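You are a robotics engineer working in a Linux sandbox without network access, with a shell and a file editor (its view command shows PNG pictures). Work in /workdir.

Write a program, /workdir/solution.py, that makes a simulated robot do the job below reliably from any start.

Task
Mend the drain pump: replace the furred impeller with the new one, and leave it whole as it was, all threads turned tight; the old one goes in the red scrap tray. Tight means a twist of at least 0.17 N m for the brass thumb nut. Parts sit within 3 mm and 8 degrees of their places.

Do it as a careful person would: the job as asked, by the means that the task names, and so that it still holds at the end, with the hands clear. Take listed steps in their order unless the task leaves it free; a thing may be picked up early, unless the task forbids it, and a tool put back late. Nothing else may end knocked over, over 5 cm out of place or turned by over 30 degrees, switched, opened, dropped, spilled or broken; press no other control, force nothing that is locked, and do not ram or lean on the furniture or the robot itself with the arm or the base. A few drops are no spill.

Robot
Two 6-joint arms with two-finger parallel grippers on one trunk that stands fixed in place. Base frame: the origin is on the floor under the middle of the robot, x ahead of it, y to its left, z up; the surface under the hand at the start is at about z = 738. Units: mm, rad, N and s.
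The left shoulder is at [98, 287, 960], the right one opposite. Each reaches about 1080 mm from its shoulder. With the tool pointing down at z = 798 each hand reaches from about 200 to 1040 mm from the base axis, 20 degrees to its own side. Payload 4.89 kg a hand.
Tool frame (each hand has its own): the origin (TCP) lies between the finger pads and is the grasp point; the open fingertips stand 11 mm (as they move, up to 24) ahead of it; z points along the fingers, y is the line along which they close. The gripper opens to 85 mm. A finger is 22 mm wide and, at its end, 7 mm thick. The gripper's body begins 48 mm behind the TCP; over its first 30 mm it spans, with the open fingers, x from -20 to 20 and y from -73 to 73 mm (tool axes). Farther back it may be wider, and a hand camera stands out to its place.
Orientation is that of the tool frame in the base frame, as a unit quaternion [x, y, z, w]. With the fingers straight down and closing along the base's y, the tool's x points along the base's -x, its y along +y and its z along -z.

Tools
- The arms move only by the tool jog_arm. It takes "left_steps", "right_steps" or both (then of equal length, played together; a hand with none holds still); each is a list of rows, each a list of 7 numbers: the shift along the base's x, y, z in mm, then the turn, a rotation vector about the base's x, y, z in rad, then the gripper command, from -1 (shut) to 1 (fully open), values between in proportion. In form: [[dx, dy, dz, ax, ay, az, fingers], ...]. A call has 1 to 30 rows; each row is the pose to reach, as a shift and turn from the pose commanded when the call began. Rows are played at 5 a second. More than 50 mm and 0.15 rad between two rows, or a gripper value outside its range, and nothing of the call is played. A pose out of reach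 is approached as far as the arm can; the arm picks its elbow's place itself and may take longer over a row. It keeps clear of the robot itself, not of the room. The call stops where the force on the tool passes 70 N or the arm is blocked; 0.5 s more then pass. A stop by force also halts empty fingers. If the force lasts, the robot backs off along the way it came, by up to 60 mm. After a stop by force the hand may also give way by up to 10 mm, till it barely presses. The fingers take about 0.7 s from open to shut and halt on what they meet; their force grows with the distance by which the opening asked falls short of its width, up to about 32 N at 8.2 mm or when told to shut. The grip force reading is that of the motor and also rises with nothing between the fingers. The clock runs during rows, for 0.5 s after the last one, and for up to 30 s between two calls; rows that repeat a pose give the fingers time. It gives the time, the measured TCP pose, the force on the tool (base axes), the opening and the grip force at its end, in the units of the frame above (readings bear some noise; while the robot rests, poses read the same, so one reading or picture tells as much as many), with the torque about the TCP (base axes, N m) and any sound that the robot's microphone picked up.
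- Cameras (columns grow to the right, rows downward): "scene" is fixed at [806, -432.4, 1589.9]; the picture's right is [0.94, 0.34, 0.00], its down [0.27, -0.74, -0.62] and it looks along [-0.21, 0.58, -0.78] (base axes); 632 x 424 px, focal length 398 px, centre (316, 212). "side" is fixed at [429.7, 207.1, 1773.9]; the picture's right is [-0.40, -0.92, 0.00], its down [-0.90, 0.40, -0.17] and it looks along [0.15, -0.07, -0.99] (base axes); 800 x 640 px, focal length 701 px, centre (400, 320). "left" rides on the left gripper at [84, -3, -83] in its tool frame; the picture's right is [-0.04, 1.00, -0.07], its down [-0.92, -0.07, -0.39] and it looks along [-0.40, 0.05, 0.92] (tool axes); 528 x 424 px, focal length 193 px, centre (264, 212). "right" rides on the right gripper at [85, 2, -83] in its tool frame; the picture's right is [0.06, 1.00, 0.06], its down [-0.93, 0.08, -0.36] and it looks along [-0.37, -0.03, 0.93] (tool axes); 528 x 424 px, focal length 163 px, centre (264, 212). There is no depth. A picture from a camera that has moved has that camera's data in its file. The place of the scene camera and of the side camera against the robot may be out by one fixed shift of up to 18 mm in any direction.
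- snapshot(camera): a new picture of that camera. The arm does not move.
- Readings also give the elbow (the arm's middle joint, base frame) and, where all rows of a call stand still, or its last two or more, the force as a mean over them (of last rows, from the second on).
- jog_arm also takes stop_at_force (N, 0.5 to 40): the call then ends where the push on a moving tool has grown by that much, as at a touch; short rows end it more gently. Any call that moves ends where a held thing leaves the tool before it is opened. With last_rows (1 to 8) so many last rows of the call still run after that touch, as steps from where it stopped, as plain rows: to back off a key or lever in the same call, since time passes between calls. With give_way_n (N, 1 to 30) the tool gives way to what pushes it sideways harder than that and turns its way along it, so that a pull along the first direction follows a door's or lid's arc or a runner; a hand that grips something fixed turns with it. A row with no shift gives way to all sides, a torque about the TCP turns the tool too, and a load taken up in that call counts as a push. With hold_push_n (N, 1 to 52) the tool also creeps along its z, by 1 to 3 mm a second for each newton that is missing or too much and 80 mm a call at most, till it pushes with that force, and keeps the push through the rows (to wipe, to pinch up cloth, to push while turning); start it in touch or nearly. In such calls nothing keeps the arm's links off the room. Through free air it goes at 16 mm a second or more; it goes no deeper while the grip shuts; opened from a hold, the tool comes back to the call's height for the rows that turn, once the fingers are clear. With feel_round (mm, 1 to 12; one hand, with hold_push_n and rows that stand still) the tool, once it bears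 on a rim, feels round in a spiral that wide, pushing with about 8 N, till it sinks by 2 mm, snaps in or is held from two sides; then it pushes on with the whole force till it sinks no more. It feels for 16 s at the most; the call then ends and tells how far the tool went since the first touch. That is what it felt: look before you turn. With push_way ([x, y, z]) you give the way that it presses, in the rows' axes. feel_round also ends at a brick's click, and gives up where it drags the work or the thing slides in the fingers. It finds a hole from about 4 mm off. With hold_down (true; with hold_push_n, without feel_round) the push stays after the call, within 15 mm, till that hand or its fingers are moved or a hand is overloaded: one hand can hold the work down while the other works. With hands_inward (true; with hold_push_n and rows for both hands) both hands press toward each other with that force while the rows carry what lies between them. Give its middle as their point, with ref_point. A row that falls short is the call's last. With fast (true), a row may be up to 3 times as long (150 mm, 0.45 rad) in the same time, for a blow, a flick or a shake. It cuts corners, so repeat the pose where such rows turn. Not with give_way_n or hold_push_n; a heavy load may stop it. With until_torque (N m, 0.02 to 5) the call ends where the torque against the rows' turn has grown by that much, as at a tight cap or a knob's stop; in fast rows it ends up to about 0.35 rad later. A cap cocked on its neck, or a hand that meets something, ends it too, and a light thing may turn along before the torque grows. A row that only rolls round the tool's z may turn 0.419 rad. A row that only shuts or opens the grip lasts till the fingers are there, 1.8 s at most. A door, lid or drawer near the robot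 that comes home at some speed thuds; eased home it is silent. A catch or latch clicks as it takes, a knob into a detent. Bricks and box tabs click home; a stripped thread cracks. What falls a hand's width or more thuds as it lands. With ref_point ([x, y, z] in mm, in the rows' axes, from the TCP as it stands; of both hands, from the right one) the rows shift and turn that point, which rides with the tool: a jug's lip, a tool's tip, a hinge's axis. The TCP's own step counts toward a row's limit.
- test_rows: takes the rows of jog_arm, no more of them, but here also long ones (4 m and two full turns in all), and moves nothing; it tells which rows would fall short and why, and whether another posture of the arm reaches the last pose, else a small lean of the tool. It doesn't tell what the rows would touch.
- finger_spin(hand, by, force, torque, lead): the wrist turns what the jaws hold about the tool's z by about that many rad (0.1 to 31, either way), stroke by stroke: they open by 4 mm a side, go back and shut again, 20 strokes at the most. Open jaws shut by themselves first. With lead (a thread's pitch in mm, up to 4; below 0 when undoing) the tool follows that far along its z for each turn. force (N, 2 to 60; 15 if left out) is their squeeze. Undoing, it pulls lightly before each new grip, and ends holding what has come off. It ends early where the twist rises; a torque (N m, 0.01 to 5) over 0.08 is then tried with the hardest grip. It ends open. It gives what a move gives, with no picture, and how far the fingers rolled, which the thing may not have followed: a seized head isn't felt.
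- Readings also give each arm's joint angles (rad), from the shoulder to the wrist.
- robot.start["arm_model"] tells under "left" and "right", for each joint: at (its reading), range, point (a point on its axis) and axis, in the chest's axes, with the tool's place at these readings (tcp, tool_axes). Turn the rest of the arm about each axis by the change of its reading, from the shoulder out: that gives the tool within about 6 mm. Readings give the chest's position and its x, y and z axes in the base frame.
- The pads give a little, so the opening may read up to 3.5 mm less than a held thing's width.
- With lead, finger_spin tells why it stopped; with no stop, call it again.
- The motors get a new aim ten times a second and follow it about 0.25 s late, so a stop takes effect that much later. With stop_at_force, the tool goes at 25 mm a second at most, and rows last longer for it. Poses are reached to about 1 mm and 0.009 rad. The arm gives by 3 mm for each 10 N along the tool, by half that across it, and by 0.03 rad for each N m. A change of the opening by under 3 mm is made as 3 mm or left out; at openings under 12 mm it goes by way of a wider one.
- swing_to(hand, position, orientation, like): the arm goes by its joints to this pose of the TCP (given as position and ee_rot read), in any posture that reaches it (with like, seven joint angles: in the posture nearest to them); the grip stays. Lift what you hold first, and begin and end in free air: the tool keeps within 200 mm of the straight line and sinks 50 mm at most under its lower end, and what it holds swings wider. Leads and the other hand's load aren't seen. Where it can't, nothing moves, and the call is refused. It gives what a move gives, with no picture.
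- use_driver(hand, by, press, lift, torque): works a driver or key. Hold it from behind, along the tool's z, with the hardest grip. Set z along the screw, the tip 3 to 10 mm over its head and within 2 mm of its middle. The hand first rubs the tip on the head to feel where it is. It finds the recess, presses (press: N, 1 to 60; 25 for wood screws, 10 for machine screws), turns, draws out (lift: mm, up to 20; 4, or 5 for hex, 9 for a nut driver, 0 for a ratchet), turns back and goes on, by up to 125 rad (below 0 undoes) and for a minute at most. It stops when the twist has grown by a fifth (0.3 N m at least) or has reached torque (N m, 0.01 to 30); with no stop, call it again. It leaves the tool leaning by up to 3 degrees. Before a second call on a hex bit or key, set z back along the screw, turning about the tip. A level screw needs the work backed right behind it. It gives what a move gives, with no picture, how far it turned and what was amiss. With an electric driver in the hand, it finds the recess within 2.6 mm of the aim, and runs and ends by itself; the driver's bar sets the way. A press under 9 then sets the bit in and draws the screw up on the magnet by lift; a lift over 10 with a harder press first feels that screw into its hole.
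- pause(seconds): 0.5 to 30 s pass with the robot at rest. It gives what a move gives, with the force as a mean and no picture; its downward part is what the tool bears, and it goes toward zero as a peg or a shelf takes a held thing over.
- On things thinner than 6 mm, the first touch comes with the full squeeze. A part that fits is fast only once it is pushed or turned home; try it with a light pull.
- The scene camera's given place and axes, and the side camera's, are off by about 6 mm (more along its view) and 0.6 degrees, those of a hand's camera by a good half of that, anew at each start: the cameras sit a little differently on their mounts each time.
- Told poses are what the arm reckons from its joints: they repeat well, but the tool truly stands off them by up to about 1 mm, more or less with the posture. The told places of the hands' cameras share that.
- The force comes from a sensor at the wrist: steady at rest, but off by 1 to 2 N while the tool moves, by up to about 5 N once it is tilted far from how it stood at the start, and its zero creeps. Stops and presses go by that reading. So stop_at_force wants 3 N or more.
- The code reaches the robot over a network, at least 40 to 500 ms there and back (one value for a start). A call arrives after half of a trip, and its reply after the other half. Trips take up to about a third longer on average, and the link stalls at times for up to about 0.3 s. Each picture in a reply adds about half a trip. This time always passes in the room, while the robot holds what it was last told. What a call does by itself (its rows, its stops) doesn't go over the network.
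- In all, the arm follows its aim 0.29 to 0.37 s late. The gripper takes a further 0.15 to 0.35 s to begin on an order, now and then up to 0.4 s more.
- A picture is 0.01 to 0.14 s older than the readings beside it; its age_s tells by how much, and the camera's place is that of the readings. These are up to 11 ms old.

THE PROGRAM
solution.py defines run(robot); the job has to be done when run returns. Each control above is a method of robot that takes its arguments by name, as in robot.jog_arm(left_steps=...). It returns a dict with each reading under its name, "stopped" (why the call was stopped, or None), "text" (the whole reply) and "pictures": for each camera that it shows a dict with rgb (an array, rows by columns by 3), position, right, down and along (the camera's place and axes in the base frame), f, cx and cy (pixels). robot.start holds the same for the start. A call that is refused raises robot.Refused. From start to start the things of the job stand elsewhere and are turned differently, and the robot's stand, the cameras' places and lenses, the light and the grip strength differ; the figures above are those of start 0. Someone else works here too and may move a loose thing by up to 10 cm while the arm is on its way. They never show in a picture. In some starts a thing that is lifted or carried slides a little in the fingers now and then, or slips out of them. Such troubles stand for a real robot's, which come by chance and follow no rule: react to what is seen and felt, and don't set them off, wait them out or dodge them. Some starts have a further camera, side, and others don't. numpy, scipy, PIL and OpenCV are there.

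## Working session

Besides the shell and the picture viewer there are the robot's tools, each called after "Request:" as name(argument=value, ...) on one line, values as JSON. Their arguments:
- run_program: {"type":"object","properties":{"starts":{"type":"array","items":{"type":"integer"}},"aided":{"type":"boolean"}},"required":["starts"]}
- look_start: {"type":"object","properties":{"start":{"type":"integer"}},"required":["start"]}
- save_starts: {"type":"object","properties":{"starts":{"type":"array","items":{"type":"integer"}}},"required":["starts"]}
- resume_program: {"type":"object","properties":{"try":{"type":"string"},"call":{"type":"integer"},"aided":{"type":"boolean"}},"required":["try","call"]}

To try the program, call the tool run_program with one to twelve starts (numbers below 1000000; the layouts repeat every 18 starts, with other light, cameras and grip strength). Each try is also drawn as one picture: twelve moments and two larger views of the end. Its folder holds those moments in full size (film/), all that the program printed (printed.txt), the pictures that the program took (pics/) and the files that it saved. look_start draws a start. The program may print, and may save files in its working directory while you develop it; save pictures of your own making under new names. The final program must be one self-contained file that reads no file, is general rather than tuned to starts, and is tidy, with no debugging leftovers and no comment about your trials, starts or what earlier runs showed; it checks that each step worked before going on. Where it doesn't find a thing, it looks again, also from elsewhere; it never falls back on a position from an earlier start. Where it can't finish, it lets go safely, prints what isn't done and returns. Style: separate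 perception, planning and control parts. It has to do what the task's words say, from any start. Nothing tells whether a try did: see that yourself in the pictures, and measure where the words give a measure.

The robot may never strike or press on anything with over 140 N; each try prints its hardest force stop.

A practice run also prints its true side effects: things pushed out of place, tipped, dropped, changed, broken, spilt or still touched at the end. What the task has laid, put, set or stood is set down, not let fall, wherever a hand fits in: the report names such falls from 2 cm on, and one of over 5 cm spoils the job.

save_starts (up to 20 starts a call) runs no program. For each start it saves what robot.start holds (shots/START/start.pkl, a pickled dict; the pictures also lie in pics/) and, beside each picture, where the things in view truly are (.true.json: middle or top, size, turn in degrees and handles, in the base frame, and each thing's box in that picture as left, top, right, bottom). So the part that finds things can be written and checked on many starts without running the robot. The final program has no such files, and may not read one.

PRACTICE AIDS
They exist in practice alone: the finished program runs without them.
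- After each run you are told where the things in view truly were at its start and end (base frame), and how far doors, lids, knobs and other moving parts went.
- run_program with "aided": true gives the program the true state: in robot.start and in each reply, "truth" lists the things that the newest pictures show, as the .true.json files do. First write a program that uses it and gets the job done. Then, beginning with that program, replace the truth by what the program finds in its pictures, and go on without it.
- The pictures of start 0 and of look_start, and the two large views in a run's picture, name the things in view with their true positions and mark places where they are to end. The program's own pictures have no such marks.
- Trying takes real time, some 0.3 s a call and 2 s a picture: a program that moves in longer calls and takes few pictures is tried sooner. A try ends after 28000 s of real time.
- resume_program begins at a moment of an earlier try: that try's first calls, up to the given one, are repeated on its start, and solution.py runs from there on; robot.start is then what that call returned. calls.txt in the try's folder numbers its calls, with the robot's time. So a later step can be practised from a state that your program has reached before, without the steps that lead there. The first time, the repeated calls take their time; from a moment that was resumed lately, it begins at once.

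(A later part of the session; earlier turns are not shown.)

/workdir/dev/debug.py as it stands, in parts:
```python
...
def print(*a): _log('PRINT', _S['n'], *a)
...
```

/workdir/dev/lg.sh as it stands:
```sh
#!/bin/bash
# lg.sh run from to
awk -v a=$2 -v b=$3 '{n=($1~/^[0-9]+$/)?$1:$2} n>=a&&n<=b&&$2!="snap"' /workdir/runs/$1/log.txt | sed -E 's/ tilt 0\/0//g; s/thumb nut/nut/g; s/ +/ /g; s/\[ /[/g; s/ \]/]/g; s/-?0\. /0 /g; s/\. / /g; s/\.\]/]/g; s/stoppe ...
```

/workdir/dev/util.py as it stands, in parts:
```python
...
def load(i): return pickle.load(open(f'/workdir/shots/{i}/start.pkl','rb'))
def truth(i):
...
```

```bash
cd /workdir/dev && python3 - <<'E'
from util import *
for s in range(18):
    t=truth(s); m=t['pump motor'][0]; c=np.array(m['centre'])
    way=np.degrees(np.arctan2(-287-c[1],98-c[0]))
    w=lambda a:(a+180)%360-180
    def rel(n): 
        return [tuple((np.array(x.get('centre') or x.get('top'))-c)[:2].astype(int).tolist()) for x in t.get(n,[])]
    try: print(s,c[:2],m['yaw'],'dir',round(way),'studs',[round(w(m['yaw']+a-way)) for a in (90,210,330)],'new',rel('new impeller'),'scrap',rel('drain scrap'),[x['size'] for x in t.get('drain scrap',[])], [k for k in t if k not in ('pump motor','pump housing','new impeller','brass thumb nut','furred impeller','drain scrap','red scrap tray','drain pump work board','drain pump leaflet')])
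    except Exception as e: print(t)
print(t['red scrap tray'])
E
```

```text
0 [647. 312.] -79.0 dir -133 studs [144, -96, 24] new [(-70, -125)] scrap [(27, -458)] [[104.0, 104.0]] []
1 [661. 319.] -111.0 dir -133 studs [112, -128, -8] new [(-63, -232)] scrap [(-38, -374)] [[104.0, 104.0]] []
2 [702. -46.] -67.0 dir -158 studs [-179, -59, 61] new [(-104, -23)] scrap [(-84, -266)] [[104.0, 104.0]] []
3 [621. 129.] -111.0 dir -142 studs [121, -119, 1] new [(7, -141)] scrap [(31, -281)] [[104.0, 104.0]] []
4 [748.  -5.] -97.0 dir -157 studs [150, -90, 30] new [(-177, 49)] scrap [(-68, -167)] [[104.0, 104.0]] []
5 [713.  88.] -85.0 dir -149 studs [154, -86, 34] new [(-112, -6)] scrap [(49, -182)] [[104.0, 104.0]] []
6 [879.  88.] -118.0 dir -154 studs [126, -114, 6] new [(-167, -26)] scrap [(-35, -262)] [[104.0, 104.0]] ['yellow t-shirt']
7 [702. 347.] -54.0 dir -134 studs [170, -70, 50] new [(-124, -117)] scrap [(-14, -432)] [[104.0, 104.0]] []
8 [751. 113.] -104.0 dir -149 studs [135, -105, 15] new [(0, -139)] scrap [(44, -273)] [[104.0, 104.0]] ['yellow t-shirt']
9 [769. 114.] -111.0 dir -149 studs [128, -112, 8] new [(-149, -119)] scrap [(49, -246)] [[104.0, 104.0]] []
10 [650.  99.] -65.0 dir -145 studs [170, -70, 50] new [(-50, -208)] scrap [(-57, -332)] [[104.0, 104.0]] []
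11 [722. 300.] -62.0 dir -137 studs [165, -75, 45] new [(-147, -105)] scrap [(-31, -332)] [[104.0, 104.0]] []
12 [740. 179.] -114.0 dir -144 studs [120, -120, 0] new [(-74, -287)] scrap [(-76, -402)] [[104.0, 104.0]] []
13 [689. 284.] -66.0 dir -136 studs [160, -80, 40] new [(-133, -47)] scrap [(34, -380)] [[104.0, 104.0]] []
14 [751.  77.] -101.0 dir -151 studs [140, -100, 20] new [(-108, 4)] scrap [(-3, -218)] [[104.0, 104.0]] []
15 [657. 285.] -62.0 dir -134 studs [162, -78, 42] new [(1, -257)] scrap [(110, -365)] [[104.0, 104.0]] []
16 [820. 144.] -49.0 dir -149 studs [-170, -50, 70] new [(-178, -7)] scrap [(-123, -310)] [[104.0, 104.0]] ['yellow t-shirt']
17 [717.  39.] -83.0 dir -152 studs [159, -81, 39] new [(-101, -237)] scrap [(-57, -350)] [[104.0, 104.0]] ['yellow t-shirt']
[{'name': 'red scrap tray', 'centre': [660.0, -311.0, 768.0], 'size': [110.0, 110.0, 26.0], 'yaw': 137.0, 'tilt': 0, 'foot_top_z': [755.0, 781.0]}]
```

```bash
cd /workdir/dev && ./lg.sh 015_start10 388 400 260; ./lg.sh 015_start10 426 429 260; ./lg.sh 015_start6 482 486 260; grep -E "^(STEP|PRINT)" ../runs/015_start10/log.txt | tail -22
```

```text
 388 t789 l 1 [0 0 0 0 0 0 -0.3] -> [692.4 118.9 886.5] w-2.80 F [-0.8 0.3 0.4] T -0.01 o 31.2 g 0.1 H16
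 389 t794 l 17 [0 0 0 0 0 5.6 -0.3] -> [693 118.6 886.4] w2.80 F [-1.3 0.4 0.2] T 0.0 o 31.2 g 0.1 H16
 390 t795 l 1 [0 0 0 0 0 0 -1] -> [692.6 119.5 886.8] w2.80 F [0.2 3.2 -0.2] T 0.0 o 21.6 g 82.6 H15
 391 t799 l 14 [0 0 -0.7 0 0 -5.6 -1] until_torque=0.18 -> [692.7 119 886] w-2.80 F [-0.3 1.8 2.3] T 0.02 o 21.6 g 82.1 H15
 392 t800 l 1 [0 0 0 0 0 0 -0.3] -> [692.3 119 885.4] w-2.80 F [-1.4 0.9 0.3] T 0.01 o 31.2 g 0.0 H15
 393 t805 l 17 [0 0 0.4 0 0 5.6 -0.3] -> [692.8 119 886.1] w2.80 F [-1.6 0.8 0] T -0.01 o 31.2 g 0.4 H15
 394 t806 l 1 [0 0 0 0 0 0 -1] -> [692.7 119.3 885.6] w2.80 F [-0.3 1.1 1] T 0.0 o 21.6 g 82.5 H16
 395 t810 l 14 [0 0 -0.7 0 0 -5.6 -1] until_torque=0.17 -> [693 118.8 885.2] w-1.22 F [1.6 1.1 0.6] T -0.17 o 21.6 g 83.1 H15 STOP 12 the torque grew by the amount asked
 396 t811 l 1 [0 0 0 0 0 0 -0.3] -> [693.5 119.1 885.5] w-1.12 F [1.9 1 -0.2] T 0.02 o 32.0 g 0.1 H15
 397 t813 l 4 [0.1 0.1 25 0 0 0 -0.3] -> [692.9 118.9 910.4] w-1.13 F [-0.9 -0.2 -0.3] T -0.01 o 32.0 g 0.1 H15
PRINT 397 setback: the left hand did not get where it was sent
 398 t814 l 1 [0 0 0 0 0 0 -0] -> [693.3 118.3 910.6] w-1.13 F [-0.6 0.3 -0.4] T -0.01 o 42.4 g 0.0 H16
 399 t816 l 4 [0.1 0.1 25 0 0 0 -0] -> [693.6 118.9 935.6] w-1.13 F [-1.1 1 -0.2] T -0.01 o 42.1 g 0.0 H15
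 400 t818 r 8 [0 0 25 0 0 0 -1] -> [624.3 11.6 813.2] w-1.81 F [-1.5 -0.6 -1.1] T -0.05 o 0.0 g 60.5 H0
 426 t868 l 4 [-0.1 -0.1 25 0 0 0 -0.3] -> [693 118.9 910.7] w2.34 F [-1.4 0.4 -1] T -0.01 o 31.2 g 0.0 H14
STEP 426 t868 fit_nut
 427 t870 l 2 [0 0 1.3 0 0 0 -0.3] -> [692.8 118.9 912.1] w2.34 F [-1.7 0.7 -0.6] T -0.02 o 31.2 g 0.0 H14
 428 t873 l 11 [5.4 173.8 0 0 0 -1 0.6] -> [698.5 292.8 912.3] w1.05 F [-0.3 0.4 0.2] T 0.0 o 69.9 g 0.1 H15
PRINT 428 setback: the left hand did not get where it was sent
 429 t874 l 1 [0 0 0 0 0 0 0.9] -> [698.2 292.6 912.7] w1.05 F [-0.4 0.6 -0.2] T 0.0 o 80.1 g 0.1 H14
 482 t985 l 1 [0 0 0 0 0 0 -1] -> [821.8 157.9 889.3] w2.81 F [-0.2 0.5 0.4] T 0.02 o 24.8 g 87.7 H14
 483 t986 l 14 [0 0 -0.7 0 0 -5.6 -1] until_torque=0.18 -> [821.7 157.9 889.2] w2.70 F [2.4 0.7 0.4] T -0.11 o 24.8 g 87.5 H14 STOP 2 the torque grew by the amount asked
 484 t987 l 1 [0 0 0 0 0 0 -0.2] -> [821.4 157.8 889.6] w2.75 F [-0.3 -0.2 -0.1] T 0.01 o 35.3 g 0.0 H14
 485 t989 l 4 [0 0 25 0 0 0 -0.2] -> [821.7 158 914.2] w2.75 F [-0.8 -0.2 0.4] T 0.01 o 35.3 g 0.2 H14
PRINT 485 setback: the left hand did not get where it was sent
 486 t990 l 1 [0 0 0 0 0 0 0.1] -> [821.4 157.9 914.5] w2.75 F [-0.9 -0.1 0.3] T 0.01 o 45.2 g 0.0 H14
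STEP 0 t0 survey
STEP 13 t28 touch_pump
STEP 24 t46 locate
STEP 32 t58 locate
STEP 40 t72 draw_pump_in
STEP 40 t72 remove_nut
STEP 98 t203 remove_nut
STEP 149 t317 remove_nut
STEP 200 t431 remove_housing
STEP 224 t473 scrap_old
STEP 264 t559 fit_new
STEP 302 t622 fit_housing
STEP 333 t677 fit_nut
PRINT 397 setback: the left hand did not get where it was sent
STEP 426 t868 fit_nut
PRINT 428 setback: the left hand did not get where it was sent
PRINT 485 setback: the left hand did not get where it was sent
PRINT 518 setback: the left hand did not get where it was sent
PRINT 547 setback: the left hand did not get where it was sent
PRINT 581 setback: the left hand did not get where it was sent
STEP 586 t1174 withdraw
PRINT 587 not done: screw on thumb nut 2; screw on thumb nut 3; tighten thumb nut 1; tighten thumb nut 2; tighten thumb nut 3; put the pump back in its place; check the work
```

```bash
cd /workdir/dev && cat debug.py; cat ed.py
```

```text
# ---------------------------------------------------------------- development wrapper
import pickle, time, traceback
np.set_printoptions(suppress=True, precision=1, linewidth=200)
_LOG = open('log.txt', 'w'); _S = dict(n=0, pics=0, truth=[], job=None, clock=0)
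_NAMES = {'pump': 'pump motor', 'housing': 'pump housing', 'thumb nut': 'brass thumb nut', 'scrap tray': 'red scrap tray'}
def _log(*a): _LOG.write(' '.join(map(str, a)) + '\n'); _LOG.flush()
def print(*a): _log('PRINT', _S['n'], *a)
def _true(t, pose=None):
    pose = pose or t.pose
    c = [x for x in _S['truth'] if x['name'] == _NAMES.get(t.name, t.name)]
    if not c or pose is None: return f'{t.name} {None if pose is None else (pose.p, round(np.degrees(pose.yaw)), round(np.degrees(pose.tilt)))}'
    g = min(c, key=lambda x: length(np.array(x['centre']) - t.at(pose).middle)); C = t.at(pose).corners
    mid = (C.min(0) + C.max(0)) / 2 if pose.tilt > .1 else pose.p
    d = np.array([*(mid[:2] - g['centre'][:2]), C[:, 2].min() - g['foot_top_z'][0]])
    return f"{t.name} {pose.p} err {d} yaw {np.degrees(wrap(pose.yaw - np.radians(g['yaw']), t.shape.period or 1e-6)):.1f} tilt {np.degrees(pose.tilt):.0f}/{g['tilt']}"
class _Robot:
    def __init__(s, r): s.r = r; s.start = r.start; s.Refused = r.Refused
    def __getattr__(s, name):
        def call(**k):
            rep = getattr(s.r, name)(**k); _S['n'] += 1; _S['clock'] = rep.get('clock', _S['clock'])
            if name == 'snapshot':
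                t = rep.get('truth') or []; _S['truth'] = t['things'] if isinstance(t, dict) else t
                j = _S['job']; p = dict(rep['pictures'][k['camera']]); p['rgb'] = cv2.imencode('.png', p['rgb'])[1]
                a = [x for x in (j.hand, j.helper) if x.side == k['camera']]
                if a: p.update(tp=a[0].pose.p, tR=a[0].pose.R @ TURNED_OVER, opening=a[0].opening, err=a[0].camera_error.copy())
                p.update(truth=_S['truth'], things=[(t.name, t.pose.p, t.pose.R, t.size, t in j.scene.fitted, t is j.scene.held) for t in j.scene.others()])
                pickle.dump(p, open(f"v_{_S['n']:04d}.pkl", 'wb')); _log(' ', _S['n'], 'snap', k['camera'])
            else:
                h = 'left' if 'left_steps' in k or k.get('hand') == 'left' else 'right'; rows = k.get(h + '_steps', [[0] * 7])
                txt = [l[:160] for l in rep['text'].split('\n') if not l.startswith(('left', 'right', 'chest', 'clock', 'truth'))]
                _log(' ', _S['n'], f"t{rep['clock']:.0f}", h[0], len(rows), np.array(rows[-1]), *[f'{a}={b:.2g}' for a, b in k.items() if isinstance(b, (int, float))], '->', np.array(rep[h + '_position']), f"w{rep[h + '_joint angles'][6]:.2f}", 'F', np.array(rep[h + '_contact_force']), 'T', rep[h + '_torque'][2], 'o', rep[h + '_opening'], 'g', rep[h + '_finger_force'], 'H%.0f' % rep[('right' if h == 'left' else 'left') + '_contact_force'][2], *txt)
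            return rep
        return call
def _wrap(cls, name, after):
    f = getattr(cls, name)
    def g(self, *a, **k):
        t0 = time.process_time(); r = f(self, *a, **k); _log('SEE', _S['n'], name, f"{time.process_time() - t0:.1f}s", after(self, r, *a)); return r
    setattr(cls, name, g)
_ag = lambda s, t, v: '%.2f' % agreement(t, v, s.others(t, s.held))[0] if t.pose is not None else '-'
_pump = lambda s, r, v, *a: f'{r} ' + ' | '.join(_ag(s, t, v) + ' ' + _true(t) for t in [s.motor, *s.outer_parts()])
_wrap(Scene, 'sight_pump', lambda s, r, v, *a: f'{r} {_true(s.motor)}')
_wrap(Scene, 'calibrate', lambda s, r, v: _pump(s, r, v) + f' k {s.motor.size:.4f} {v[0].error[:3]} {1000 * v[0].error[3:]}')
_wrap(Scene, 'track_pump', _pump)
_wrap(Scene, 'find', lambda s, r, t, v, *a: f'{r} {_ag(s, t, v)} {_true(t)}')
_wrap(Scene, 'confirm', lambda s, r, t, v, *a: f'{r} {_ag(s, t, v[-1:])} {_true(t)}')
_wrap(Scene, 'see_held', lambda s, r, v, *a: f'believed {_true(s.held)} | seen ' + ('None' if r is None else f'{agreement(s.held.at(r), [v])[0]:.2f} {_true(s.held, r)} inhand {(v.gripper.pose.inverse() @ r).p}'))
_attempt = Repair.attempt
def _att(self, action, *a):
    _log('STEP', _S['n'], f"t{_S['clock']:.0f}", action.__name__); return _attempt(self, action, *a)
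Repair.attempt = _att
def run(robot):
    import builtins
    _S['job'] = job = Repair(_Robot(robot))
    try: job.run()
    except Exception: _log('PRINT CRASH', traceback.format_exc())
    builtins.print(''.join(l[6:130].rstrip() + '\n' for l in open('log.txt') if l.startswith('PRINT'))[-700:])
import glob
def sub(old,new,count=1):
    hits=[f for f in glob.glob('/workdir/dev/src/*.py') if old in open(f).read()]
    assert len(hits)==1,(old[:60],hits)
    s=open(hits[0]).read();assert count==0 or s.count(old)==count,(old[:60],s.count(old))
    open(hits[0],'w').write(s.replace(old,new))
def block(start,end,new):
    hits=[f for f in glob.glob('/workdir/dev/src/*.py') if start in open(f).read()]
    assert len(hits)==1,(start,hits)
    s=open(hits[0]).read();i=s.index(start);j=s.index(end,i+len(start)) if end else len(s)
    open(hits[0],'w').write(s[:i]+new+s[j:])
```

```bash
cd /workdir/dev && grep -h "torque grew" ../runs/015_start10/log.txt | head -2 | cut -c1-420; grep -h -o "the commanded pose.*" ../runs/015_start*/log.txt | cut -c1-100 | sort | uniq -c; for s in 0 2 4 6 10; do echo == $s; for n in $(grep "torque grew" ../runs/015_start$s/log.txt | awk '{print $1}'); do ./lg.sh 015_start$s $n $((n+1)) 140 | sed -E 's/\[0 0 -0.7 0 0 -5.6 -1\] until_//; s/ g [0-9.]+ H[0-9]+//; s/ the torque.*//; s/l 1 \[0 0 0 0 0 0 -0\.[0-9]\]//' | cut -d' ' -f2,4- | paste -sd' '; done; done
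```

```text
  395 t810 l 14 [ 0.   0.  -0.7  0.   0.  -5.6 -1. ] until_torque=0.17 -> [693.  118.8 885.2] w-1.22 F [1.6 1.1 0.6] T -0.17 o 21.6 g 83.1 H15 stopped in row 12 (left hand): the torque grew by the amount asked; the commanded pose is now the measured one
  424 t865 l 14 [ 0.   0.  -0.7  0.   0.  -5.6 -1. ] until_torque=0.18 -> [693.2 119.  886.1] w2.29 F [-0.3  2.   0.4] T -0.19 o 21.3 g 82.4 H14 stopped in row 3 (left hand): the torque grew by the amount asked; the commanded pose is now the measured one
     32 the commanded pose is now the measured one
     74 the commanded pose now lies on the row's line, as far along as the tool go
     13 the commanded pose now lies on the row's line, as far along as the tool got
== 0
414 l 14 torque=0.19 -> [692.9 322.8 877.2] w-1.91 F [2.6 2.3 0.3] T -0.06 o 21.2 STOP 14 the  415  -> [692.6 322.7 877.5] w-1.87 F [0.8 0.6 -0.1] T 0.04 o 31.5
471 l 14 torque=0.16 -> [615.7 347.1 877.6] w0.70 F [1.1 1.2 0.6] T -0.1 o 21.6 STOP 6 the tor 472  -> [615.5 347 877.9] w0.71 F [1 0.1 0.2] T 0.03 o 31.5
529 l 14 torque=0.16 -> [633.5 269.5 877.5] w0.46 F [1.7 0.8 0.2] T -0.12 o 21.6 STOP 7 the t 530  -> [633.2 269.3 877.8] w0.47 F [0.9 0 0.1] T 0.03 o 31.5
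== 2
415 l 14 torque=0.18 -> [747 -27.7 891.6] w1.03 F [1.3 -0.7 -0.2] T -0.14 o 23.2 STOP 6 the to 416  -> [746.7 -27.7 891.8] w1.04 F [-0.2 -0.1 -0.1] T 0.01 o 33.5
471 l 14 torque=0.18 -> [665.1 -17.9 890.9] w-1.86 F [0.4 -0.5 -0.3] T -0.1 o 23.2 STOP 13 th 472  -> [664.8 -17.9 891.2] w-1.85 F [-0.4 0.4 -0.4] T 0.02 o 33.5
529 l 14 torque=0.19 -> [697.2 -92.7 891.8] w-2.51 F [0.7 -0.8 -0.4] T -0.13 o 21.9 STOP 14 t 530  -> [696.9 -92.7 892] w-2.51 F [-0.3 0.2 -0.7] T 0.03 o 31.6
== 4
424 l 14 torque=0.16 -> [798 -10.5 879.4] w2.02 F [2.3 -0.7 -0.5] T -0.17 o 23.0 STOP 4 the t 425  -> [797.7 -10.4 879.8] w2.05 F [-0.2 0.2 -0.3] T 0.0 o 32.8
464 l 14 torque=0.19 -> [728.8 40.8 880.2] w2.56 F [1.6 -0.7 0.2] T -0.16 o 24.8 STOP 3 the t 465  -> [728.4 40.9 880.5] w2.58 F [-0.4 0.2 0.1] T -0.01 o 33.1
468 l 14 torque=0.17 -> [728.5 41.1 880.2] w2.53 F [0.9 0.1 -0.4] T -0.18 o 24.5 STOP 3 the t 469  -> [728.3 41.1 880.6] w2.55 F [0.5 -0.4 -0.2] T 0.0 o 34.9
504 l 14 torque=0.19 -> [718.9 -44.3 881.4] w-1.89 F [1.8 -0.4 0.2] T -0.16 o 24.1 STOP 13 th 505  -> [718.6 -44.3 881.7] w-1.88 F [0.1 -0.6 -0.1] T -0.01 o 33.5
508 l 14 torque=0.19 -> [719.1 -44.6 881.2] w1.97 F [1.8 -0.4 0.2] T -0.18 o 23.8 STOP 3 the  509  -> [718.9 -44.7 881.6] w1.97 F [-0.1 -0.3 0.2] T -0.01 o 33.1
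512 l 14 torque=0.19 -> [719.1 -44.5 880.7] w2.72 F [2.5 -0.6 -0.6] T -0.17 o 24.1 STOP 2 the 513  -> [718.8 -44.5 881] w2.73 F [-0.5 -0.1 -0.1] T 0.0 o 33.5
516 l 14 torque=0.19 -> [719.1 -44.2 880.6] w1.99 F [2 0.1 0] T -0.19 o 24.5 STOP 3 the torqu 517  -> [718.7 -44.2 880.9] w2.00 F [-0.2 0.3 -0.6] T -0.01 o 34.9
== 6
438 l 14 torque=0.17 -> [867.5 84.9 887.3] w-0.89 F [1.3 -0.6 1.3] T -0.19 o 24.8 STOP 11 the  439  -> [867.3 84.7 887.6] w-0.85 F [-1.2 0.1 0.5] T 0.0 o 35.3
479 l 14 torque=0.17 -> [821.9 158 889.1] w-2.76 F [2.3 0 -0.1] T -0.05 o 24.8 STOP 14 the tor 480  -> [821.6 157.9 889.4] w-2.76 F [-0.6 -0.3 -0.1] T 0.02 o 33.1
483 l 14 torque=0.18 -> [821.7 157.9 889.2] w2.70 F [2.4 0.7 0.4] T -0.11 o 24.8 STOP 2 the to 484  -> [821.4 157.8 889.6] w2.75 F [-0.3 -0.2 -0.1] T 0.01 o 35.3
512 l 14 torque=0.18 -> [822 158.5 889.8] w1.92 F [1.2 -0.3 -0.2] T -0.15 o 24.5 STOP 3 the t 513  -> [821.6 158.4 890.1] w1.93 F [-0.4 -0.4 0] T 0.0 o 35.3
556 l 14 torque=0.17 -> [782.2 82.1 889.1] w1.62 F [1.3 1.1 0.3] T -0.09 o 24.5 STOP 4 the to 557  -> [781.9 82.1 889.5] w1.62 F [-0.6 -0.3 -0.3] T 0.0 o 34.7
== 10
395 l 14 torque=0.17 -> [693 118.8 885.2] w-1.22 F [1.6 1.1 0.6] T -0.17 o 21.6 STOP 12 the to 396  -> [693.5 119.1 885.5] w-1.12 F [1.9 1 -0.2] T 0.02 o 32.0
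424 l 14 torque=0.18 -> [693.2 119 886.1] w2.29 F [-0.3 2 0.4] T -0.19 o 21.3 STOP 3 the torqu 425  -> [693.3 119.2 886.2] w2.34 F [1.3 1.9 -1.3] T 0.0 o 31.2
479 l 14 torque=0.18 -> [613.8 126.2 889] w-2.72 F [0.9 1.6 1] T -0.17 o 21.6 STOP 14 the torq 480  -> [613.4 126.2 889.3] w-2.71 F [-1.4 1.3 -0.3] T 0.01 o 31.2
483 l 14 torque=0.18 -> [613.4 126.7 888.2] w2.68 F [0.4 2.8 0.8] T -0.13 o 21.6 STOP 2 the to 484  -> [613.1 126.7 888.5] w2.75 F [-0.3 0.9 0.2] T 0.0 o 31.2
512 l 14 torque=0.2 -> [614 126.3 888.1] w2.49 F [1.1 1.5 0.3] T -0.2 o 21.6 STOP 3 the torqu 513  -> [613.8 126.3 888.4] w2.53 F [0.2 0.9 0.7] T 0.0 o 31.2
516 l 14 torque=0.19 -> [614.1 125.7 887.7] w2.64 F [3.1 0.4 0.1] T -0.12 o 21.6 STOP 2 the t 517  -> [613.9 125.7 887.9] w2.77 F [-0.7 1 0] T -0.01 o 31.2
545 l 14 torque=0.2 -> [613.9 126.3 888.5] w2.39 F [2 1.8 0.3] T -0.03 o 21.6 STOP 3 the torq 546  -> [613.7 126.4 888.7] w2.46 F [-0.8 1 0.4] T 0.01 o 31.2
575 l 14 torque=0.2 -> [614.1 126.1 888.1] w2.73 F [0.6 1 0.1] T -0.15 o 21.6 STOP 2 the torq 576  -> [613.7 126.3 888.4] w2.77 F [-0.4 1.2 0.3] T 0.02 o 31.2
579 l 14 torque=0.2 -> [614 126.3 888.3] w2.49 F [1.1 2.4 -0.1] T -0.13 o 21.6 STOP 3 the tor 580  -> [613.7 126.3 888.5] w2.55 F [-0.8 0.5 1] T 0.0 o 32.0
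```

```bash
cd /workdir/dev && cat > tq.py <<'E'
import re,sys
for run in sys.argv[1:]:
    print('==',run);on=False;out=[]
    for l in open(f'/workdir/runs/{run}/log.txt'):
        if l.startswith('STEP'):
            if out: print(' '.join(out)); out=[]
            on='tighten' in l
        m=re.search(r'^\s+(\d+) t\d+ l (\d+) \[(.*?)\].*-> \[(.*?)\] w(\S+) F \[(.*?)\] T (\S+) o (\S+)',l)
        if on and m:
            row=[float(x) for x in m[3].split()]
            if row[6]==-1:
                if row[5]==0: out.append(f'|#{m[1]} z{float(m[4].split()[2]):.1f} o{m[8]}:')
                out.append(f'{round(100*float(m[7]))}')
E
python3 tq.py 015_start0 015_start2 015_start4 015_start6
```

```text
== 015_start0
|#542 z877.3 o22.1: 7 52
|#556 z877.4 o22.9: 4 8 7 10 9 10 11 14 14 17 19 27 35
|#581 z878.1 o22.1: 4 4 13 14 18 21 22 30 36
== 015_start2
|#541 z889.9 o22.4: 5 82
|#555 z891.1 o23.5: 4 12 14 10 14 19 20 25 31 29 46
|#578 z891.0 o22.4: 6 12 18 14 21 26 36
== 015_start4
|#528 z877.8 o24.1: 1 44
|#542 z880.0 o22.7: 1 16 19 15 16 5 13 16 17 17 16 6 18 18 18 17 7 11 23 18 19 16 6 8 8 9 9 |#571 z879.6 o23.0: 1 7 11 7 7 9 9 11 8 10 12 12 11 13 13 18 18 0 19 17 22 23 16 23 20 19 27 |#600 z880.9 o23.0: 3 21 18 25 21 29 22 21 23 23 30 28 22 23 24 30 29 28 22 29 31
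|#632 z881.5 o24.5: 0 2 4 2 3 2 2 2 3 2 2 2 2 0 1 2 1 0 2 1 2 2 1 0 1 2 2 |#661 z881.5 o24.1: -1 1 1 2 1 1 2 1 3 2 1 1 2 1 2 4 3 7 6 7 9 8 8 12 10 16 10 |#690 z881.3 o22.7: 0 9 13 13 8 15 12 12 13 10 15 11 14 18 16 17 18 18 17 19 22 19 19 21 21 19 22 |#719 z880.2 o23.0: 2 24 26 25 22 22 29 27 31
== 015_start6
|#568 z886.8 o23.9: 2 34
|#582 z888.6 o24.5: 2 17 13 16 6 7 16 5 7 6 6 10 7 8 7 8 10 6 7 6 7 7 7 6 5 5 11 |#611 z887.8 o24.5: 2 8 8 7 10 12 13 11 12 15 22 14 13 14 16 17 18 17 20 16 18 19 17 17 19 26 23 |#640 z888.7 o24.5: 1 21 19 22 25 26 28 25 28 28 30
|#662 z888.0 o24.5: 1 1 1 4 2 1 1 1 3 3 2 2 3 2 1 0 2 2 2 2 3 2 1 3 1 1 0 |#691 z889.0 o24.5: 1 1 2 2 1 1 3 2 3 3 5 6 6 8 8 9 9 10 11 11 16 14 13 14 12 16 18 |#720 z888.4 o24.5: 4 17 15 14 15 17 20 20 21 17 18 25 29 25 23 23 25 27 26 27 26 28 30 34
```

```bash
cd /workdir/dev && ls; grep -c feel_round ../runs/01[45]_start*/log.txt; grep -h -o "heard.*" ../runs/01[45]_start*/log.txt | sort | uniq -c; ./lg.sh 015_start4 426 452 150; grep STEP ../runs/015_start4/log.txt | tail -9
```

```text
a.png
b.png
debug.py
dims.py
e1.py
e2.py
e3.py
e4.py
e5.py
e6.py
e7.py
e8.py
e9.py
ed.py
lg.sh
lib0.py
lib1.py
main.py
mk.sh
pics.py
src
t1.py
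t2.py
t3.py
t4.py
t5.py
tq.py
util.py
vis.py
../runs/014_start1/log.txt:1
../runs/015_start0/log.txt:2
../runs/015_start10/log.txt:0
../runs/015_start2/log.txt:2
../runs/015_start4/log.txt:0
../runs/015_start6/log.txt:1
../runs/015_start9/log.txt:0
      6 heard: pop
      4 heard: snap
      2 heard: snap stopped in row 3 (left hand): it sank and bears again, or is held from two sides; the commanded pose is now the measured one
 426 t1031 l 4 [0.2 0 25 0 0 0 -0.2] -> [797.9 -10.6 904.5] w2.05 F [0.2 -0.1 -0.3] T -0.01 o 32.8 g 0.1 H14
STEP 426 t1031 fit_nut
 427 t1034 l 7 [12.1 201.9 1 0 0 -0.8 0.6] -> [810.3 192.1 905.4] w1.03 F [0.2 -0.2 -0.3] T 0.0 o 69.8 g 0.0 H16
 429 t1038 l 8 [0 0 0 0 0 -2 0.6] -> [810.6 191.1 905.6] w-0.97 F [-0.2 -0.8 -0.1] T -0.02 o 69.8 g 0.1 H16
SEE 430 find 0.5s True 0.88 nut [809.3 191.8 742.2] err [-0.7 -0.2 -0.8] yaw 0.0
 431 t1043 l 14 [-1.1 0.4 -104.8 0 0 1.1 -0.2] -> [808.8 191.6 800.7] w0.16 F [0.1 -0.3 0.6] T 0.0 o 32.8 g 0.1 H14
SEE 432 confirm 0.0s True 0.85 nut [809.3 191.9 742.2] err [-0.7 -0.1 -0.8] yaw -0.0
 433 t1045 l 2 [0.1 0.1 -2.9 0 0 0 -0.2] -> [809.6 191.5 797.4] w0.16 F [0 -0.3 0.2] T 0.0 o 32.8 g 0.0 H14
 434 t1048 l 8 [0 0 -22 0 0 0 -0.2] stop_at_force=5 -> [809.2 191.7 775.9] w0.16 F [-0.5 0.3 -0.2] T 0.0 o 32.8 g 0.1 H14
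 435 t1049 l 2 [0 0 0 0 0 0 -0.2] -> [809.2 191.7 776.1] w0.16 F [-0.5 0.3 -0.2] T 0.01 o 32.8 g 0.0 H14
 436 t1051 l 1 [0 0 0 0 0 0 -1] -> [809.2 192.7 775.4] w0.16 F [0.1 -0.4 -0.5] T 0.0 o 23.0 g 66.6 H14
 437 t1053 l 4 [0 0 25 0 0 0 -1] -> [809 192.4 800.5] w0.16 F [-0.2 0.1 -0.7] T 0.0 o 23.0 g 67.2 H14
SEE 438 see_held 0.0s believed nut [809.1 192.4 767.3] err [0.1 -0.6 -0.7] yaw 0.0 | seen 0.76 nut [808.6 192.4 767.3] err [-0.4 -0.6 -0.8] yaw -0.0 t
 439 t1056 l 6 [0 0 113.9 0 0 0 -1] -> [809.1 192 914.9] w0.16 F [0 -0.5 -0.4] T 0.0 o 23.0 g 66.8 H16
 440 t1059 l 7 [-61.1 -196.9 0 0 0 0.6 -1] -> [748.1 -5 914.6] w1.03 F [0 0.3 -0.3] T -0.01 o 23.0 g 67.0 H14
 442 t1062 l 8 [0 0 0 0 0 -2 -1] -> [748.6 -4.7 915] w-0.97 F [0 -0.1 -0.8] T 0.0 o 23.0 g 67.1 H14
SEE 443 track_pump 0.3s True 0.72 pump [748.5 -4.9 741] err [-0.5 -0.9 -2] yaw 0.5 | 0.70 housing [749.7 -4.7 814.6] err [-0.3 -0.7 2.6] yaw 0.5 tilt 
 444 t1068 l 16 [-19.6 45.8 -11.2 0 0 3.8 -1] -> [728.5 41.3 903.9] w2.83 F [0 -0.6 -0.4] T 0.0 o 23.0 g 67.2 H14
SEE 445 see_held 0.0s believed nut [728.4 41.3 870.7] err [0.4 -0.7 -0.3] yaw 0.0 | seen 0.71 nut [729.2 40.6 870.6] err [1.2 -1.4 -0.6] yaw -0.0 tilt
 446 t1070 l 4 [0 0 -9 0 0 0 -1] -> [728.7 40.8 894.2] w2.83 F [-0.3 -0.7 -0.6] T 0.0 o 23.0 g 66.5 H14
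 447 t1074 l 17 [0 0 -20.4 0 0 0 -1] stop_at_force=4 -> [728.5 40.9 882.8] w2.83 F [1.9 -0.7 0.3] T 0.01 o 23.0 g 66.8 H14 STOP 13 the force on the to
 448 t1076 l 3 [0 0 -1.5 0 0 0 -1] -> [728.5 40.9 882.8] w2.83 F [1 -0.3 3.9] T -0.01 o 23.0 g 66.7 H14
 449 t1080 l 14 [0 0 -0.7 0 0 -5.6 -1] until_torque=0.15 -> [728.6 40.9 882] w-2.77 F [1.3 0 3.9] T 0.01 o 23.0 g 66.3 H14
 450 t1081 l 3 [0 0 1.5 0 0 0 -1] -> [728.5 40.9 882] w-2.77 F [2 -0.4 -0.2] T -0.02 o 23.0 g 66.5 H14
 451 t1083 l 4 [0 0 2.5 0 0 0 -1] -> [728.5 40.9 882] w-2.77 F [1.9 -0.5 -5.9] T -0.03 o 23.0 g 66.7 H15
 452 t1085 l 4 [0 0 -2.5 0 0 0 -1] -> [728.5 40.9 882] w-2.77 F [1.3 0.1 -0.9] T -0.02 o 23.0 g 66.5 H14
STEP 358 t866 fit_nut
STEP 426 t1031 fit_nut
STEP 470 t1130 fit_nut
STEP 518 t1239 tighten
STEP 531 t1264 tighten
STEP 622 t1401 tighten
STEP 729 t1561 return_pump
STEP 732 t1572 inspect
STEP 740 t1585 withdraw
```

```bash
cd /workdir/dev && python3 - <<'E'
import pickle,glob
for s in (4,6,0):
    last=None
    for f in sorted(glob.glob(f'/workdir/runs/015_start{s}/v_*.pkl')):
        p=pickle.load(open(f,'rb'))
        m=[x for x in p['truth'] if x['name']=='pump motor']; h=[x for x in p['truth'] if x['name']=='pump housing']
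        if not m or not h or abs(h[0]['centre'][1]-m[0]['centre'][1])>9: continue
        n=[(x['foot_top_z'][0],x['tilt']) for x in p['truth'] if 'nut' in x['name'] and abs(x['foot_top_z'][0]-m[0]['foot_top_z'][0]-100)<12]
        cur=(m[0]['centre'],m[0]['yaw'],h[0]['centre'],h[0]['foot_top_z'],h[0]['tilt'],n)
        if cur!=last: print(s,f[-8:-4],*cur)
        last=cur
E
grep "SEE 443" ../runs/015_start4/log.txt;  grep "SEE 7[0-9][0-9] track" ../runs/015_start4/log.txt; ./lg.sh 015_start4 453 469 100 | grep until;  ./lg.sh 015_start4 380 425 100 | grep until
```

```text
4 0003 [748.0, -5.0, 801.0] -97.0 [748.0, -5.0, 841.0] [814.0, 868.0] 0 [(846.0, 0), (846.0, 0), (846.0, 0)]
4 0093 [748.0, -5.0, 801.0] -97.0 [748.0, -5.0, 841.0] [814.0, 868.0] 0 [(846.0, 0), (846.0, 0)]
4 0149 [748.0, -5.0, 801.0] -97.0 [748.0, -5.0, 841.0] [814.0, 868.0] 0 [(846.0, 0)]
4 0205 [748.0, -5.0, 801.0] -97.0 [748.0, -5.0, 841.0] [814.0, 868.0] 0 []
4 0229 [748.0, -5.0, 801.0] -97.0 [749.0, -4.0, 874.0] [847.0, 901.0] 0 []
4 0341 [748.0, -4.0, 801.0] -97.0 [747.0, -4.0, 911.0] [884.0, 938.0] 0 []
4 0343 [748.0, -4.0, 801.0] -97.0 [748.0, -4.0, 910.0] [883.0, 937.0] 0 []
4 0345 [748.0, -4.0, 801.0] -97.0 [749.0, -4.0, 882.0] [854.0, 909.0] 1 []
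4 0356 [748.0, -4.0, 801.0] -97.0 [749.0, -5.0, 841.0] [814.0, 868.0] 0 []
4 0428 [749.0, -4.0, 801.0] -97.0 [750.0, -4.0, 842.0] [812.0, 872.0] 3 [(845.0, 0)]
4 0472 [749.0, -4.0, 801.0] -96.0 [749.0, -4.0, 842.0] [812.0, 872.0] 3 [(845.0, 0), (848.0, 0)]
4 0520 [749.0, -4.0, 801.0] -96.0 [749.0, -4.0, 842.0] [813.0, 871.0] 2 [(845.0, 0), (848.0, 0), (848.0, 0)]
4 0534 [749.0, -4.0, 801.0] -96.0 [750.0, -4.0, 842.0] [813.0, 871.0] 2 [(845.0, 0), (848.0, 0), (848.0, 0)]
4 0624 [749.0, -5.0, 801.0] -97.0 [750.0, -4.0, 841.0] [813.0, 869.0] 1 [(845.0, 1), (847.0, 0), (848.0, 0)]
4 0734 [749.0, -5.0, 801.0] -97.0 [750.0, -5.0, 841.0] [813.0, 869.0] 1 [(845.0, 1), (847.0, 0), (846.0, 0)]
6 0003 [879.0, 88.0, 808.0] -118.0 [879.0, 87.0, 848.0] [822.0, 875.0] 0 [(854.0, 0), (855.0, 0), (854.0, 0)]
6 0062 [824.0, 109.0, 808.0] -118.0 [825.0, 109.0, 849.0] [822.0, 876.0] 0 [(854.0, 0), (855.0, 0), (854.0, 0)]
6 0074 [824.0, 109.0, 808.0] -118.0 [825.0, 110.0, 849.0] [822.0, 876.0] 0 [(854.0, 0), (855.0, 0), (854.0, 0)]
6 0107 [824.0, 109.0, 808.0] -118.0 [825.0, 110.0, 849.0] [822.0, 876.0] 0 [(855.0, 0), (854.0, 0)]
6 0148 [824.0, 110.0, 808.0] -118.0 [825.0, 110.0, 849.0] [822.0, 876.0] 0 [(854.0, 0)]
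6 0161 [824.0, 110.0, 808.0] -118.0 [826.0, 110.0, 849.0] [822.0, 876.0] 0 [(854.0, 0)]
6 0194 [825.0, 110.0, 808.0] -118.0 [826.0, 110.0, 849.0] [822.0, 876.0] 0 []
6 0207 [824.0, 110.0, 808.0] -118.0 [826.0, 110.0, 849.0] [822.0, 876.0] 0 []
6 0218 [824.0, 110.0, 808.0] -118.0 [825.0, 110.0, 881.0] [854.0, 908.0] 0 []
6 0332 [823.0, 108.0, 808.0] -118.0 [823.0, 108.0, 918.0] [891.0, 945.0] 0 []
6 0336 [823.0, 108.0, 808.0] -118.0 [823.0, 108.0, 889.0] [861.0, 916.0] 1 []
6 0347 [823.0, 108.0, 808.0] -118.0 [823.0, 108.0, 848.0] [822.0, 875.0] 0 []
6 0443 [824.0, 108.0, 808.0] -118.0 [825.0, 107.0, 850.0] [820.0, 880.0] 3 [(853.0, 0)]
6 0460 [824.0, 108.0, 808.0] -118.0 [825.0, 108.0, 850.0] [820.0, 880.0] 3 [(853.0, 0)]
6 0492 [824.0, 108.0, 808.0] -118.0 [825.0, 108.0, 850.0] [820.0, 879.0] 2 [(855.0, 0), (853.0, 0)]
6 0516 [824.0, 108.0, 808.0] -118.0 [825.0, 108.0, 849.0] [820.0, 879.0] 2 [(855.0, 0), (853.0, 0)]
6 0522 [824.0, 108.0, 808.0] -118.0 [825.0, 109.0, 849.0] [820.0, 879.0] 2 [(855.0, 0), (853.0, 0)]
6 0560 [824.0, 108.0, 808.0] -118.0 [825.0, 108.0, 849.0] [821.0, 878.0] 2 [(855.0, 0), (855.0, 0), (853.0, 0)]
6 0654 [824.0, 109.0, 808.0] -118.0 [824.0, 109.0, 849.0] [821.0, 877.0] 1 [(854.0, 0), (855.0, 0), (853.0, 1)]
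6 0750 [824.0, 109.0, 808.0] -118.0 [824.0, 109.0, 849.0] [821.0, 876.0] 1 [(854.0, 0), (854.0, 0), (853.0, 1)]
6 0766 [879.0, 88.0, 808.0] -118.0 [880.0, 88.0, 849.0] [821.0, 876.0] 1 [(854.0, 0), (854.0, 0), (853.0, 1)]
0 0003 [647.0, 312.0, 803.0] -79.0 [647.0, 313.0, 841.0] [815.0, 867.0] 1 [(846.0, 0), (845.0, 0), (847.0, 0)]
0 0093 [647.0, 313.0, 803.0] -78.0 [647.0, 313.0, 841.0] [815.0, 868.0] 1 [(845.0, 0), (847.0, 0)]
0 0154 [647.0, 313.0, 803.0] -78.0 [647.0, 314.0, 841.0] [816.0, 866.0] 0 [(847.0, 0)]
0 0205 [647.0, 313.0, 803.0] -78.0 [647.0, 314.0, 841.0] [816.0, 866.0] 0 []
0 0229 [647.0, 313.0, 803.0] -78.0 [647.0, 314.0, 874.0] [849.0, 899.0] 0 []
0 0332 [647.0, 313.0, 803.0] -78.0 [647.0, 313.0, 906.0] [880.0, 931.0] 0 []
0 0334 [647.0, 313.0, 803.0] -78.0 [647.0, 314.0, 905.0] [880.0, 931.0] 0 []
0 0336 [647.0, 313.0, 803.0] -78.0 [648.0, 313.0, 881.0] [855.0, 907.0] 0 []
0 0346 [647.0, 313.0, 803.0] -78.0 [648.0, 313.0, 841.0] [816.0, 866.0] 0 []
0 0419 [647.0, 313.0, 803.0] -78.0 [649.0, 313.0, 841.0] [815.0, 867.0] 1 [(845.0, 0)]
0 0429 [648.0, 313.0, 803.0] -78.0 [649.0, 313.0, 841.0] [815.0, 867.0] 1 [(845.0, 0)]
0 0476 [647.0, 313.0, 803.0] -78.0 [648.0, 313.0, 841.0] [816.0, 866.0] 0 [(845.0, 0), (846.0, 0)]
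0 0534 [648.0, 313.0, 803.0] -78.0 [648.0, 313.0, 841.0] [816.0, 866.0] 0 [(845.0, 0), (846.0, 0), (846.0, 0)]
0 0573 [647.0, 313.0, 803.0] -78.0 [648.0, 313.0, 841.0] [816.0, 866.0] 0 [(845.0, 0), (846.0, 0), (846.0, 0)]
0 0597 [647.0, 313.0, 803.0] -78.0 [648.0, 313.0, 841.0] [816.0, 866.0] 0 [(845.0, 0), (846.0, 0), (845.0, 0)]
SEE 443 track_pump 0.3s True 0.72 pump [748.5  -4.9 741. ] err [-0.5 -0.9 -2. ] yaw 0.5 tilt 0/0 | 0.70 housing [749.7  -4.7 814.6] err [-0.3 -0.7  2.6] yaw 0.5 tilt 0/3 | 0.76 thumb nut [798.2 -10.5 844.3] err [ 0.2 -0.5 -0.7] yaw -0.0 tilt 0/0
SEE 736 track_pump 0.5s True 0.77 pump [749.   -5.7 741. ] err [ 0.  -0.7 -2. ] yaw -0.2 tilt 0/0 | 0.75 housing [749.4  -5.2 813.3] err [-0.6 -0.2  0.3] yaw 0.2 tilt 0/1 | 0.76 thumb nut [798.5 -11.9 844.6] err [-0.5 -0.9 -0.4] yaw 0.0 tilt 0/1 | 0.73 thumb nut [729.8  40.1 845.3] err [-0.2  0.1 -1.7] yaw -0.0 tilt 0/0 | 0.73 thumb nut [719.1 -45.2 846.1] err [ 0.1 -0.2  0.1] yaw 0.0 tilt 0/0
 456 t1097 l 14 [0 0 -0.7 0 0 -5.6 -1] until_torque=0.18 -> [728.8 41.1 881.5] w-2.77 F [1.8 -0.1 1.
 460 t1110 l 14 [0 0 -0.7 0 0 -5.6 -1] until_torque=0.18 -> [728.5 40.8 880.9] w-2.77 F [-3.9 2.2 3.
 464 t1119 l 14 [0 0 -0.7 0 0 -5.6 -1] until_torque=0.19 -> [728.8 40.8 880.2] w2.56 F [1.6 -0.7 0.2
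 468 t1126 l 14 [0 0 -0.7 0 0 -5.6 -1] until_torque=0.17 -> [728.5 41.1 880.2] w2.53 F [0.9 0.1 -0.4
 393 t940 l 14 [0 0 -0.7 0 0 -5.6 -1] until_torque=0.15 -> [798 -10.4 881.1] w-2.79 F [-1.8 1.6 2.9]
 400 t958 l 14 [0 0 -0.7 0 0 -5.6 -1] until_torque=0.17 -> [798.2 -10.3 880.8] w-2.80 F [-0.8 0.2 1.
 404 t970 l 14 [0 0 -0.7 0 0 -5.6 -1] until_torque=0.18 -> [798.7 -10.4 879.7] w-2.80 F [2.2 -1.1 -0
 408 t982 l 14 [0 0 -0.7 0 0 -5.6 -1] until_torque=0.18 -> [797.8 -10.4 879.9] w-2.80 F [-2.3 1 1.5]
 412 t994 l 14 [0 0 -0.7 0 0 -5.6 -1] until_torque=0.17 -> [797.9 -10.4 878.9] w-2.80 F [-2.3 2.1 1]
 416 t1006 l 14 [0 0 -0.7 0 0 -5.6 -1] until_torque=0.17 -> [798.4 -10.5 879.2] w-2.79 F [2.2 -1.1 1
 420 t1018 l 14 [0 0 -0.7 0 0 -5.6 -1] until_torque=0.17 -> [798.5 -10.5 878.8] w-2.79 F [2.1 -1.5 -
 424 t1028 l 14 [0 0 -0.7 0 0 -5.6 -1] until_torque=0.16 -> [798 -10.5 879.4] w2.02 F [2.3 -0.7 -0.5
```

```bash
cd /workdir/dev && cat > th.py <<'E'
import re,sys
for run in sys.argv[1:]:
    print('==',run);step=None;out=[];tot=0;w=None
    def flush():
        if out: print(step,f'total {tot:.1f}',' '.join(out))
    for l in open(f'/workdir/runs/{run}/log.txt'):
        if l.startswith('STEP'):
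            flush(); out=[];tot=0; step=l.split()[-1]
        m=re.search(r'^\s+(\d+) t\d+ l (\d+) \[(.*?)\].*-> \[(.*?)\] w(\S+) F \[(.*?)\] T (\S+) o (\S+)',l)
        if m:
            row=[float(x) for x in m[3].split()]
            if step in('remove_nut','fit_nut') and row[6]==-1 and abs(row[5])>5 and abs(row[0])<1:
                tot+=float(m[5])-w; out.append(f'{round(100*float(m[7]))}'+('!' if 'stopped' in l else ''))
            w=float(m[5])
E
python3 th.py 014_start1 015_start0 015_start2 015_start4 015_start6 015_start10 015_start9
```

```text
== 014_start1
remove_nut total 44.8 -2 -2 -2 -2 -1 -2 -2 1
remove_nut total 33.6 -2 -1 -2 -2 -1 1
remove_nut total 33.6 3 -2 -2 -1 -2 0
fit_nut total -41.5 4 3 5 2 0 -1 -1 -5!
fit_nut total -34.5 5 5 5 4 5 7 -6!
fit_nut total -35.7 2 3 3 3 3 5 -9!
== 015_start0
remove_nut total 39.2 -1 -2 -1 0 -1 -1 1
remove_nut total 44.8 -1 -1 -1 -1 1 -2 0 2
remove_nut total 33.6 0 1 0 0 1 1
fit_nut total -43.9 6 4 4 4 6 4 4 -6!
fit_nut total -41.3 6 4 6 5 4 6 10 -10!
fit_nut total -41.5 5 4 4 6 2 5 5 -12!
== 015_start2
remove_nut total 39.2 0 -1 -1 -1 -2 0 1
remove_nut total 39.2 -1 2 -1 0 0 0 1
remove_nut total 33.6 1 0 0 0 0 0
fit_nut total -46.6 3 3 2 3 0 3 4 2 -14!
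fit_nut total -43.9 4 3 2 3 3 4 3 -10!
fit_nut total -44.5 3 1 3 3 2 1 3 -13!
== 015_start4
remove_nut total 39.2 -2 -2 -3 -2 -2 -1 -1
remove_nut total 39.2 -3 -2 -3 -2 -2 -3 -1
remove_nut total 39.2 -2 -2 -2 -1 -2 -1 0
fit_nut total -40.0 1 1 1 1 1 0 7 -17!
fit_nut total -17.4 1 2 7 -16! -18!
fit_nut total -17.6 0 4 -16! -18! -17! -19!
== 015_start6
remove_nut total 28.0 -1 -1 -2 -2 0
remove_nut total 22.4 0 -2 -2 1
remove_nut total 28.0 1 -1 -1 0 0
fit_nut total -37.3 3 3 2 1 2 4 -19!
fit_nut total -17.8 3 4 -5! -11! -15!
fit_nut total -18.0 3 8 6 -9!
== 015_start10
remove_nut total 33.6 -1 -2 -3 -1 -2 0
remove_nut total 33.6 -3 -3 -3 -2 -1 -1
remove_nut total 33.6 -2 -1 -1 -1 -2 -1
fit_nut total -38.1 2 0 1 1 1 2 -17! -19!
fit_nut total -12.6 2 -17! -13! -20! -12! -3! -15! -13!
== 015_start9
remove_nut total 39.2 -2 0 -2 -1 2 -2 1
remove_nut total 50.4 -2 0 -2 -2 -2 -3 -2 -2 0
remove_nut total 39.2 0 -2 -1 -2 -2 -3 1
```

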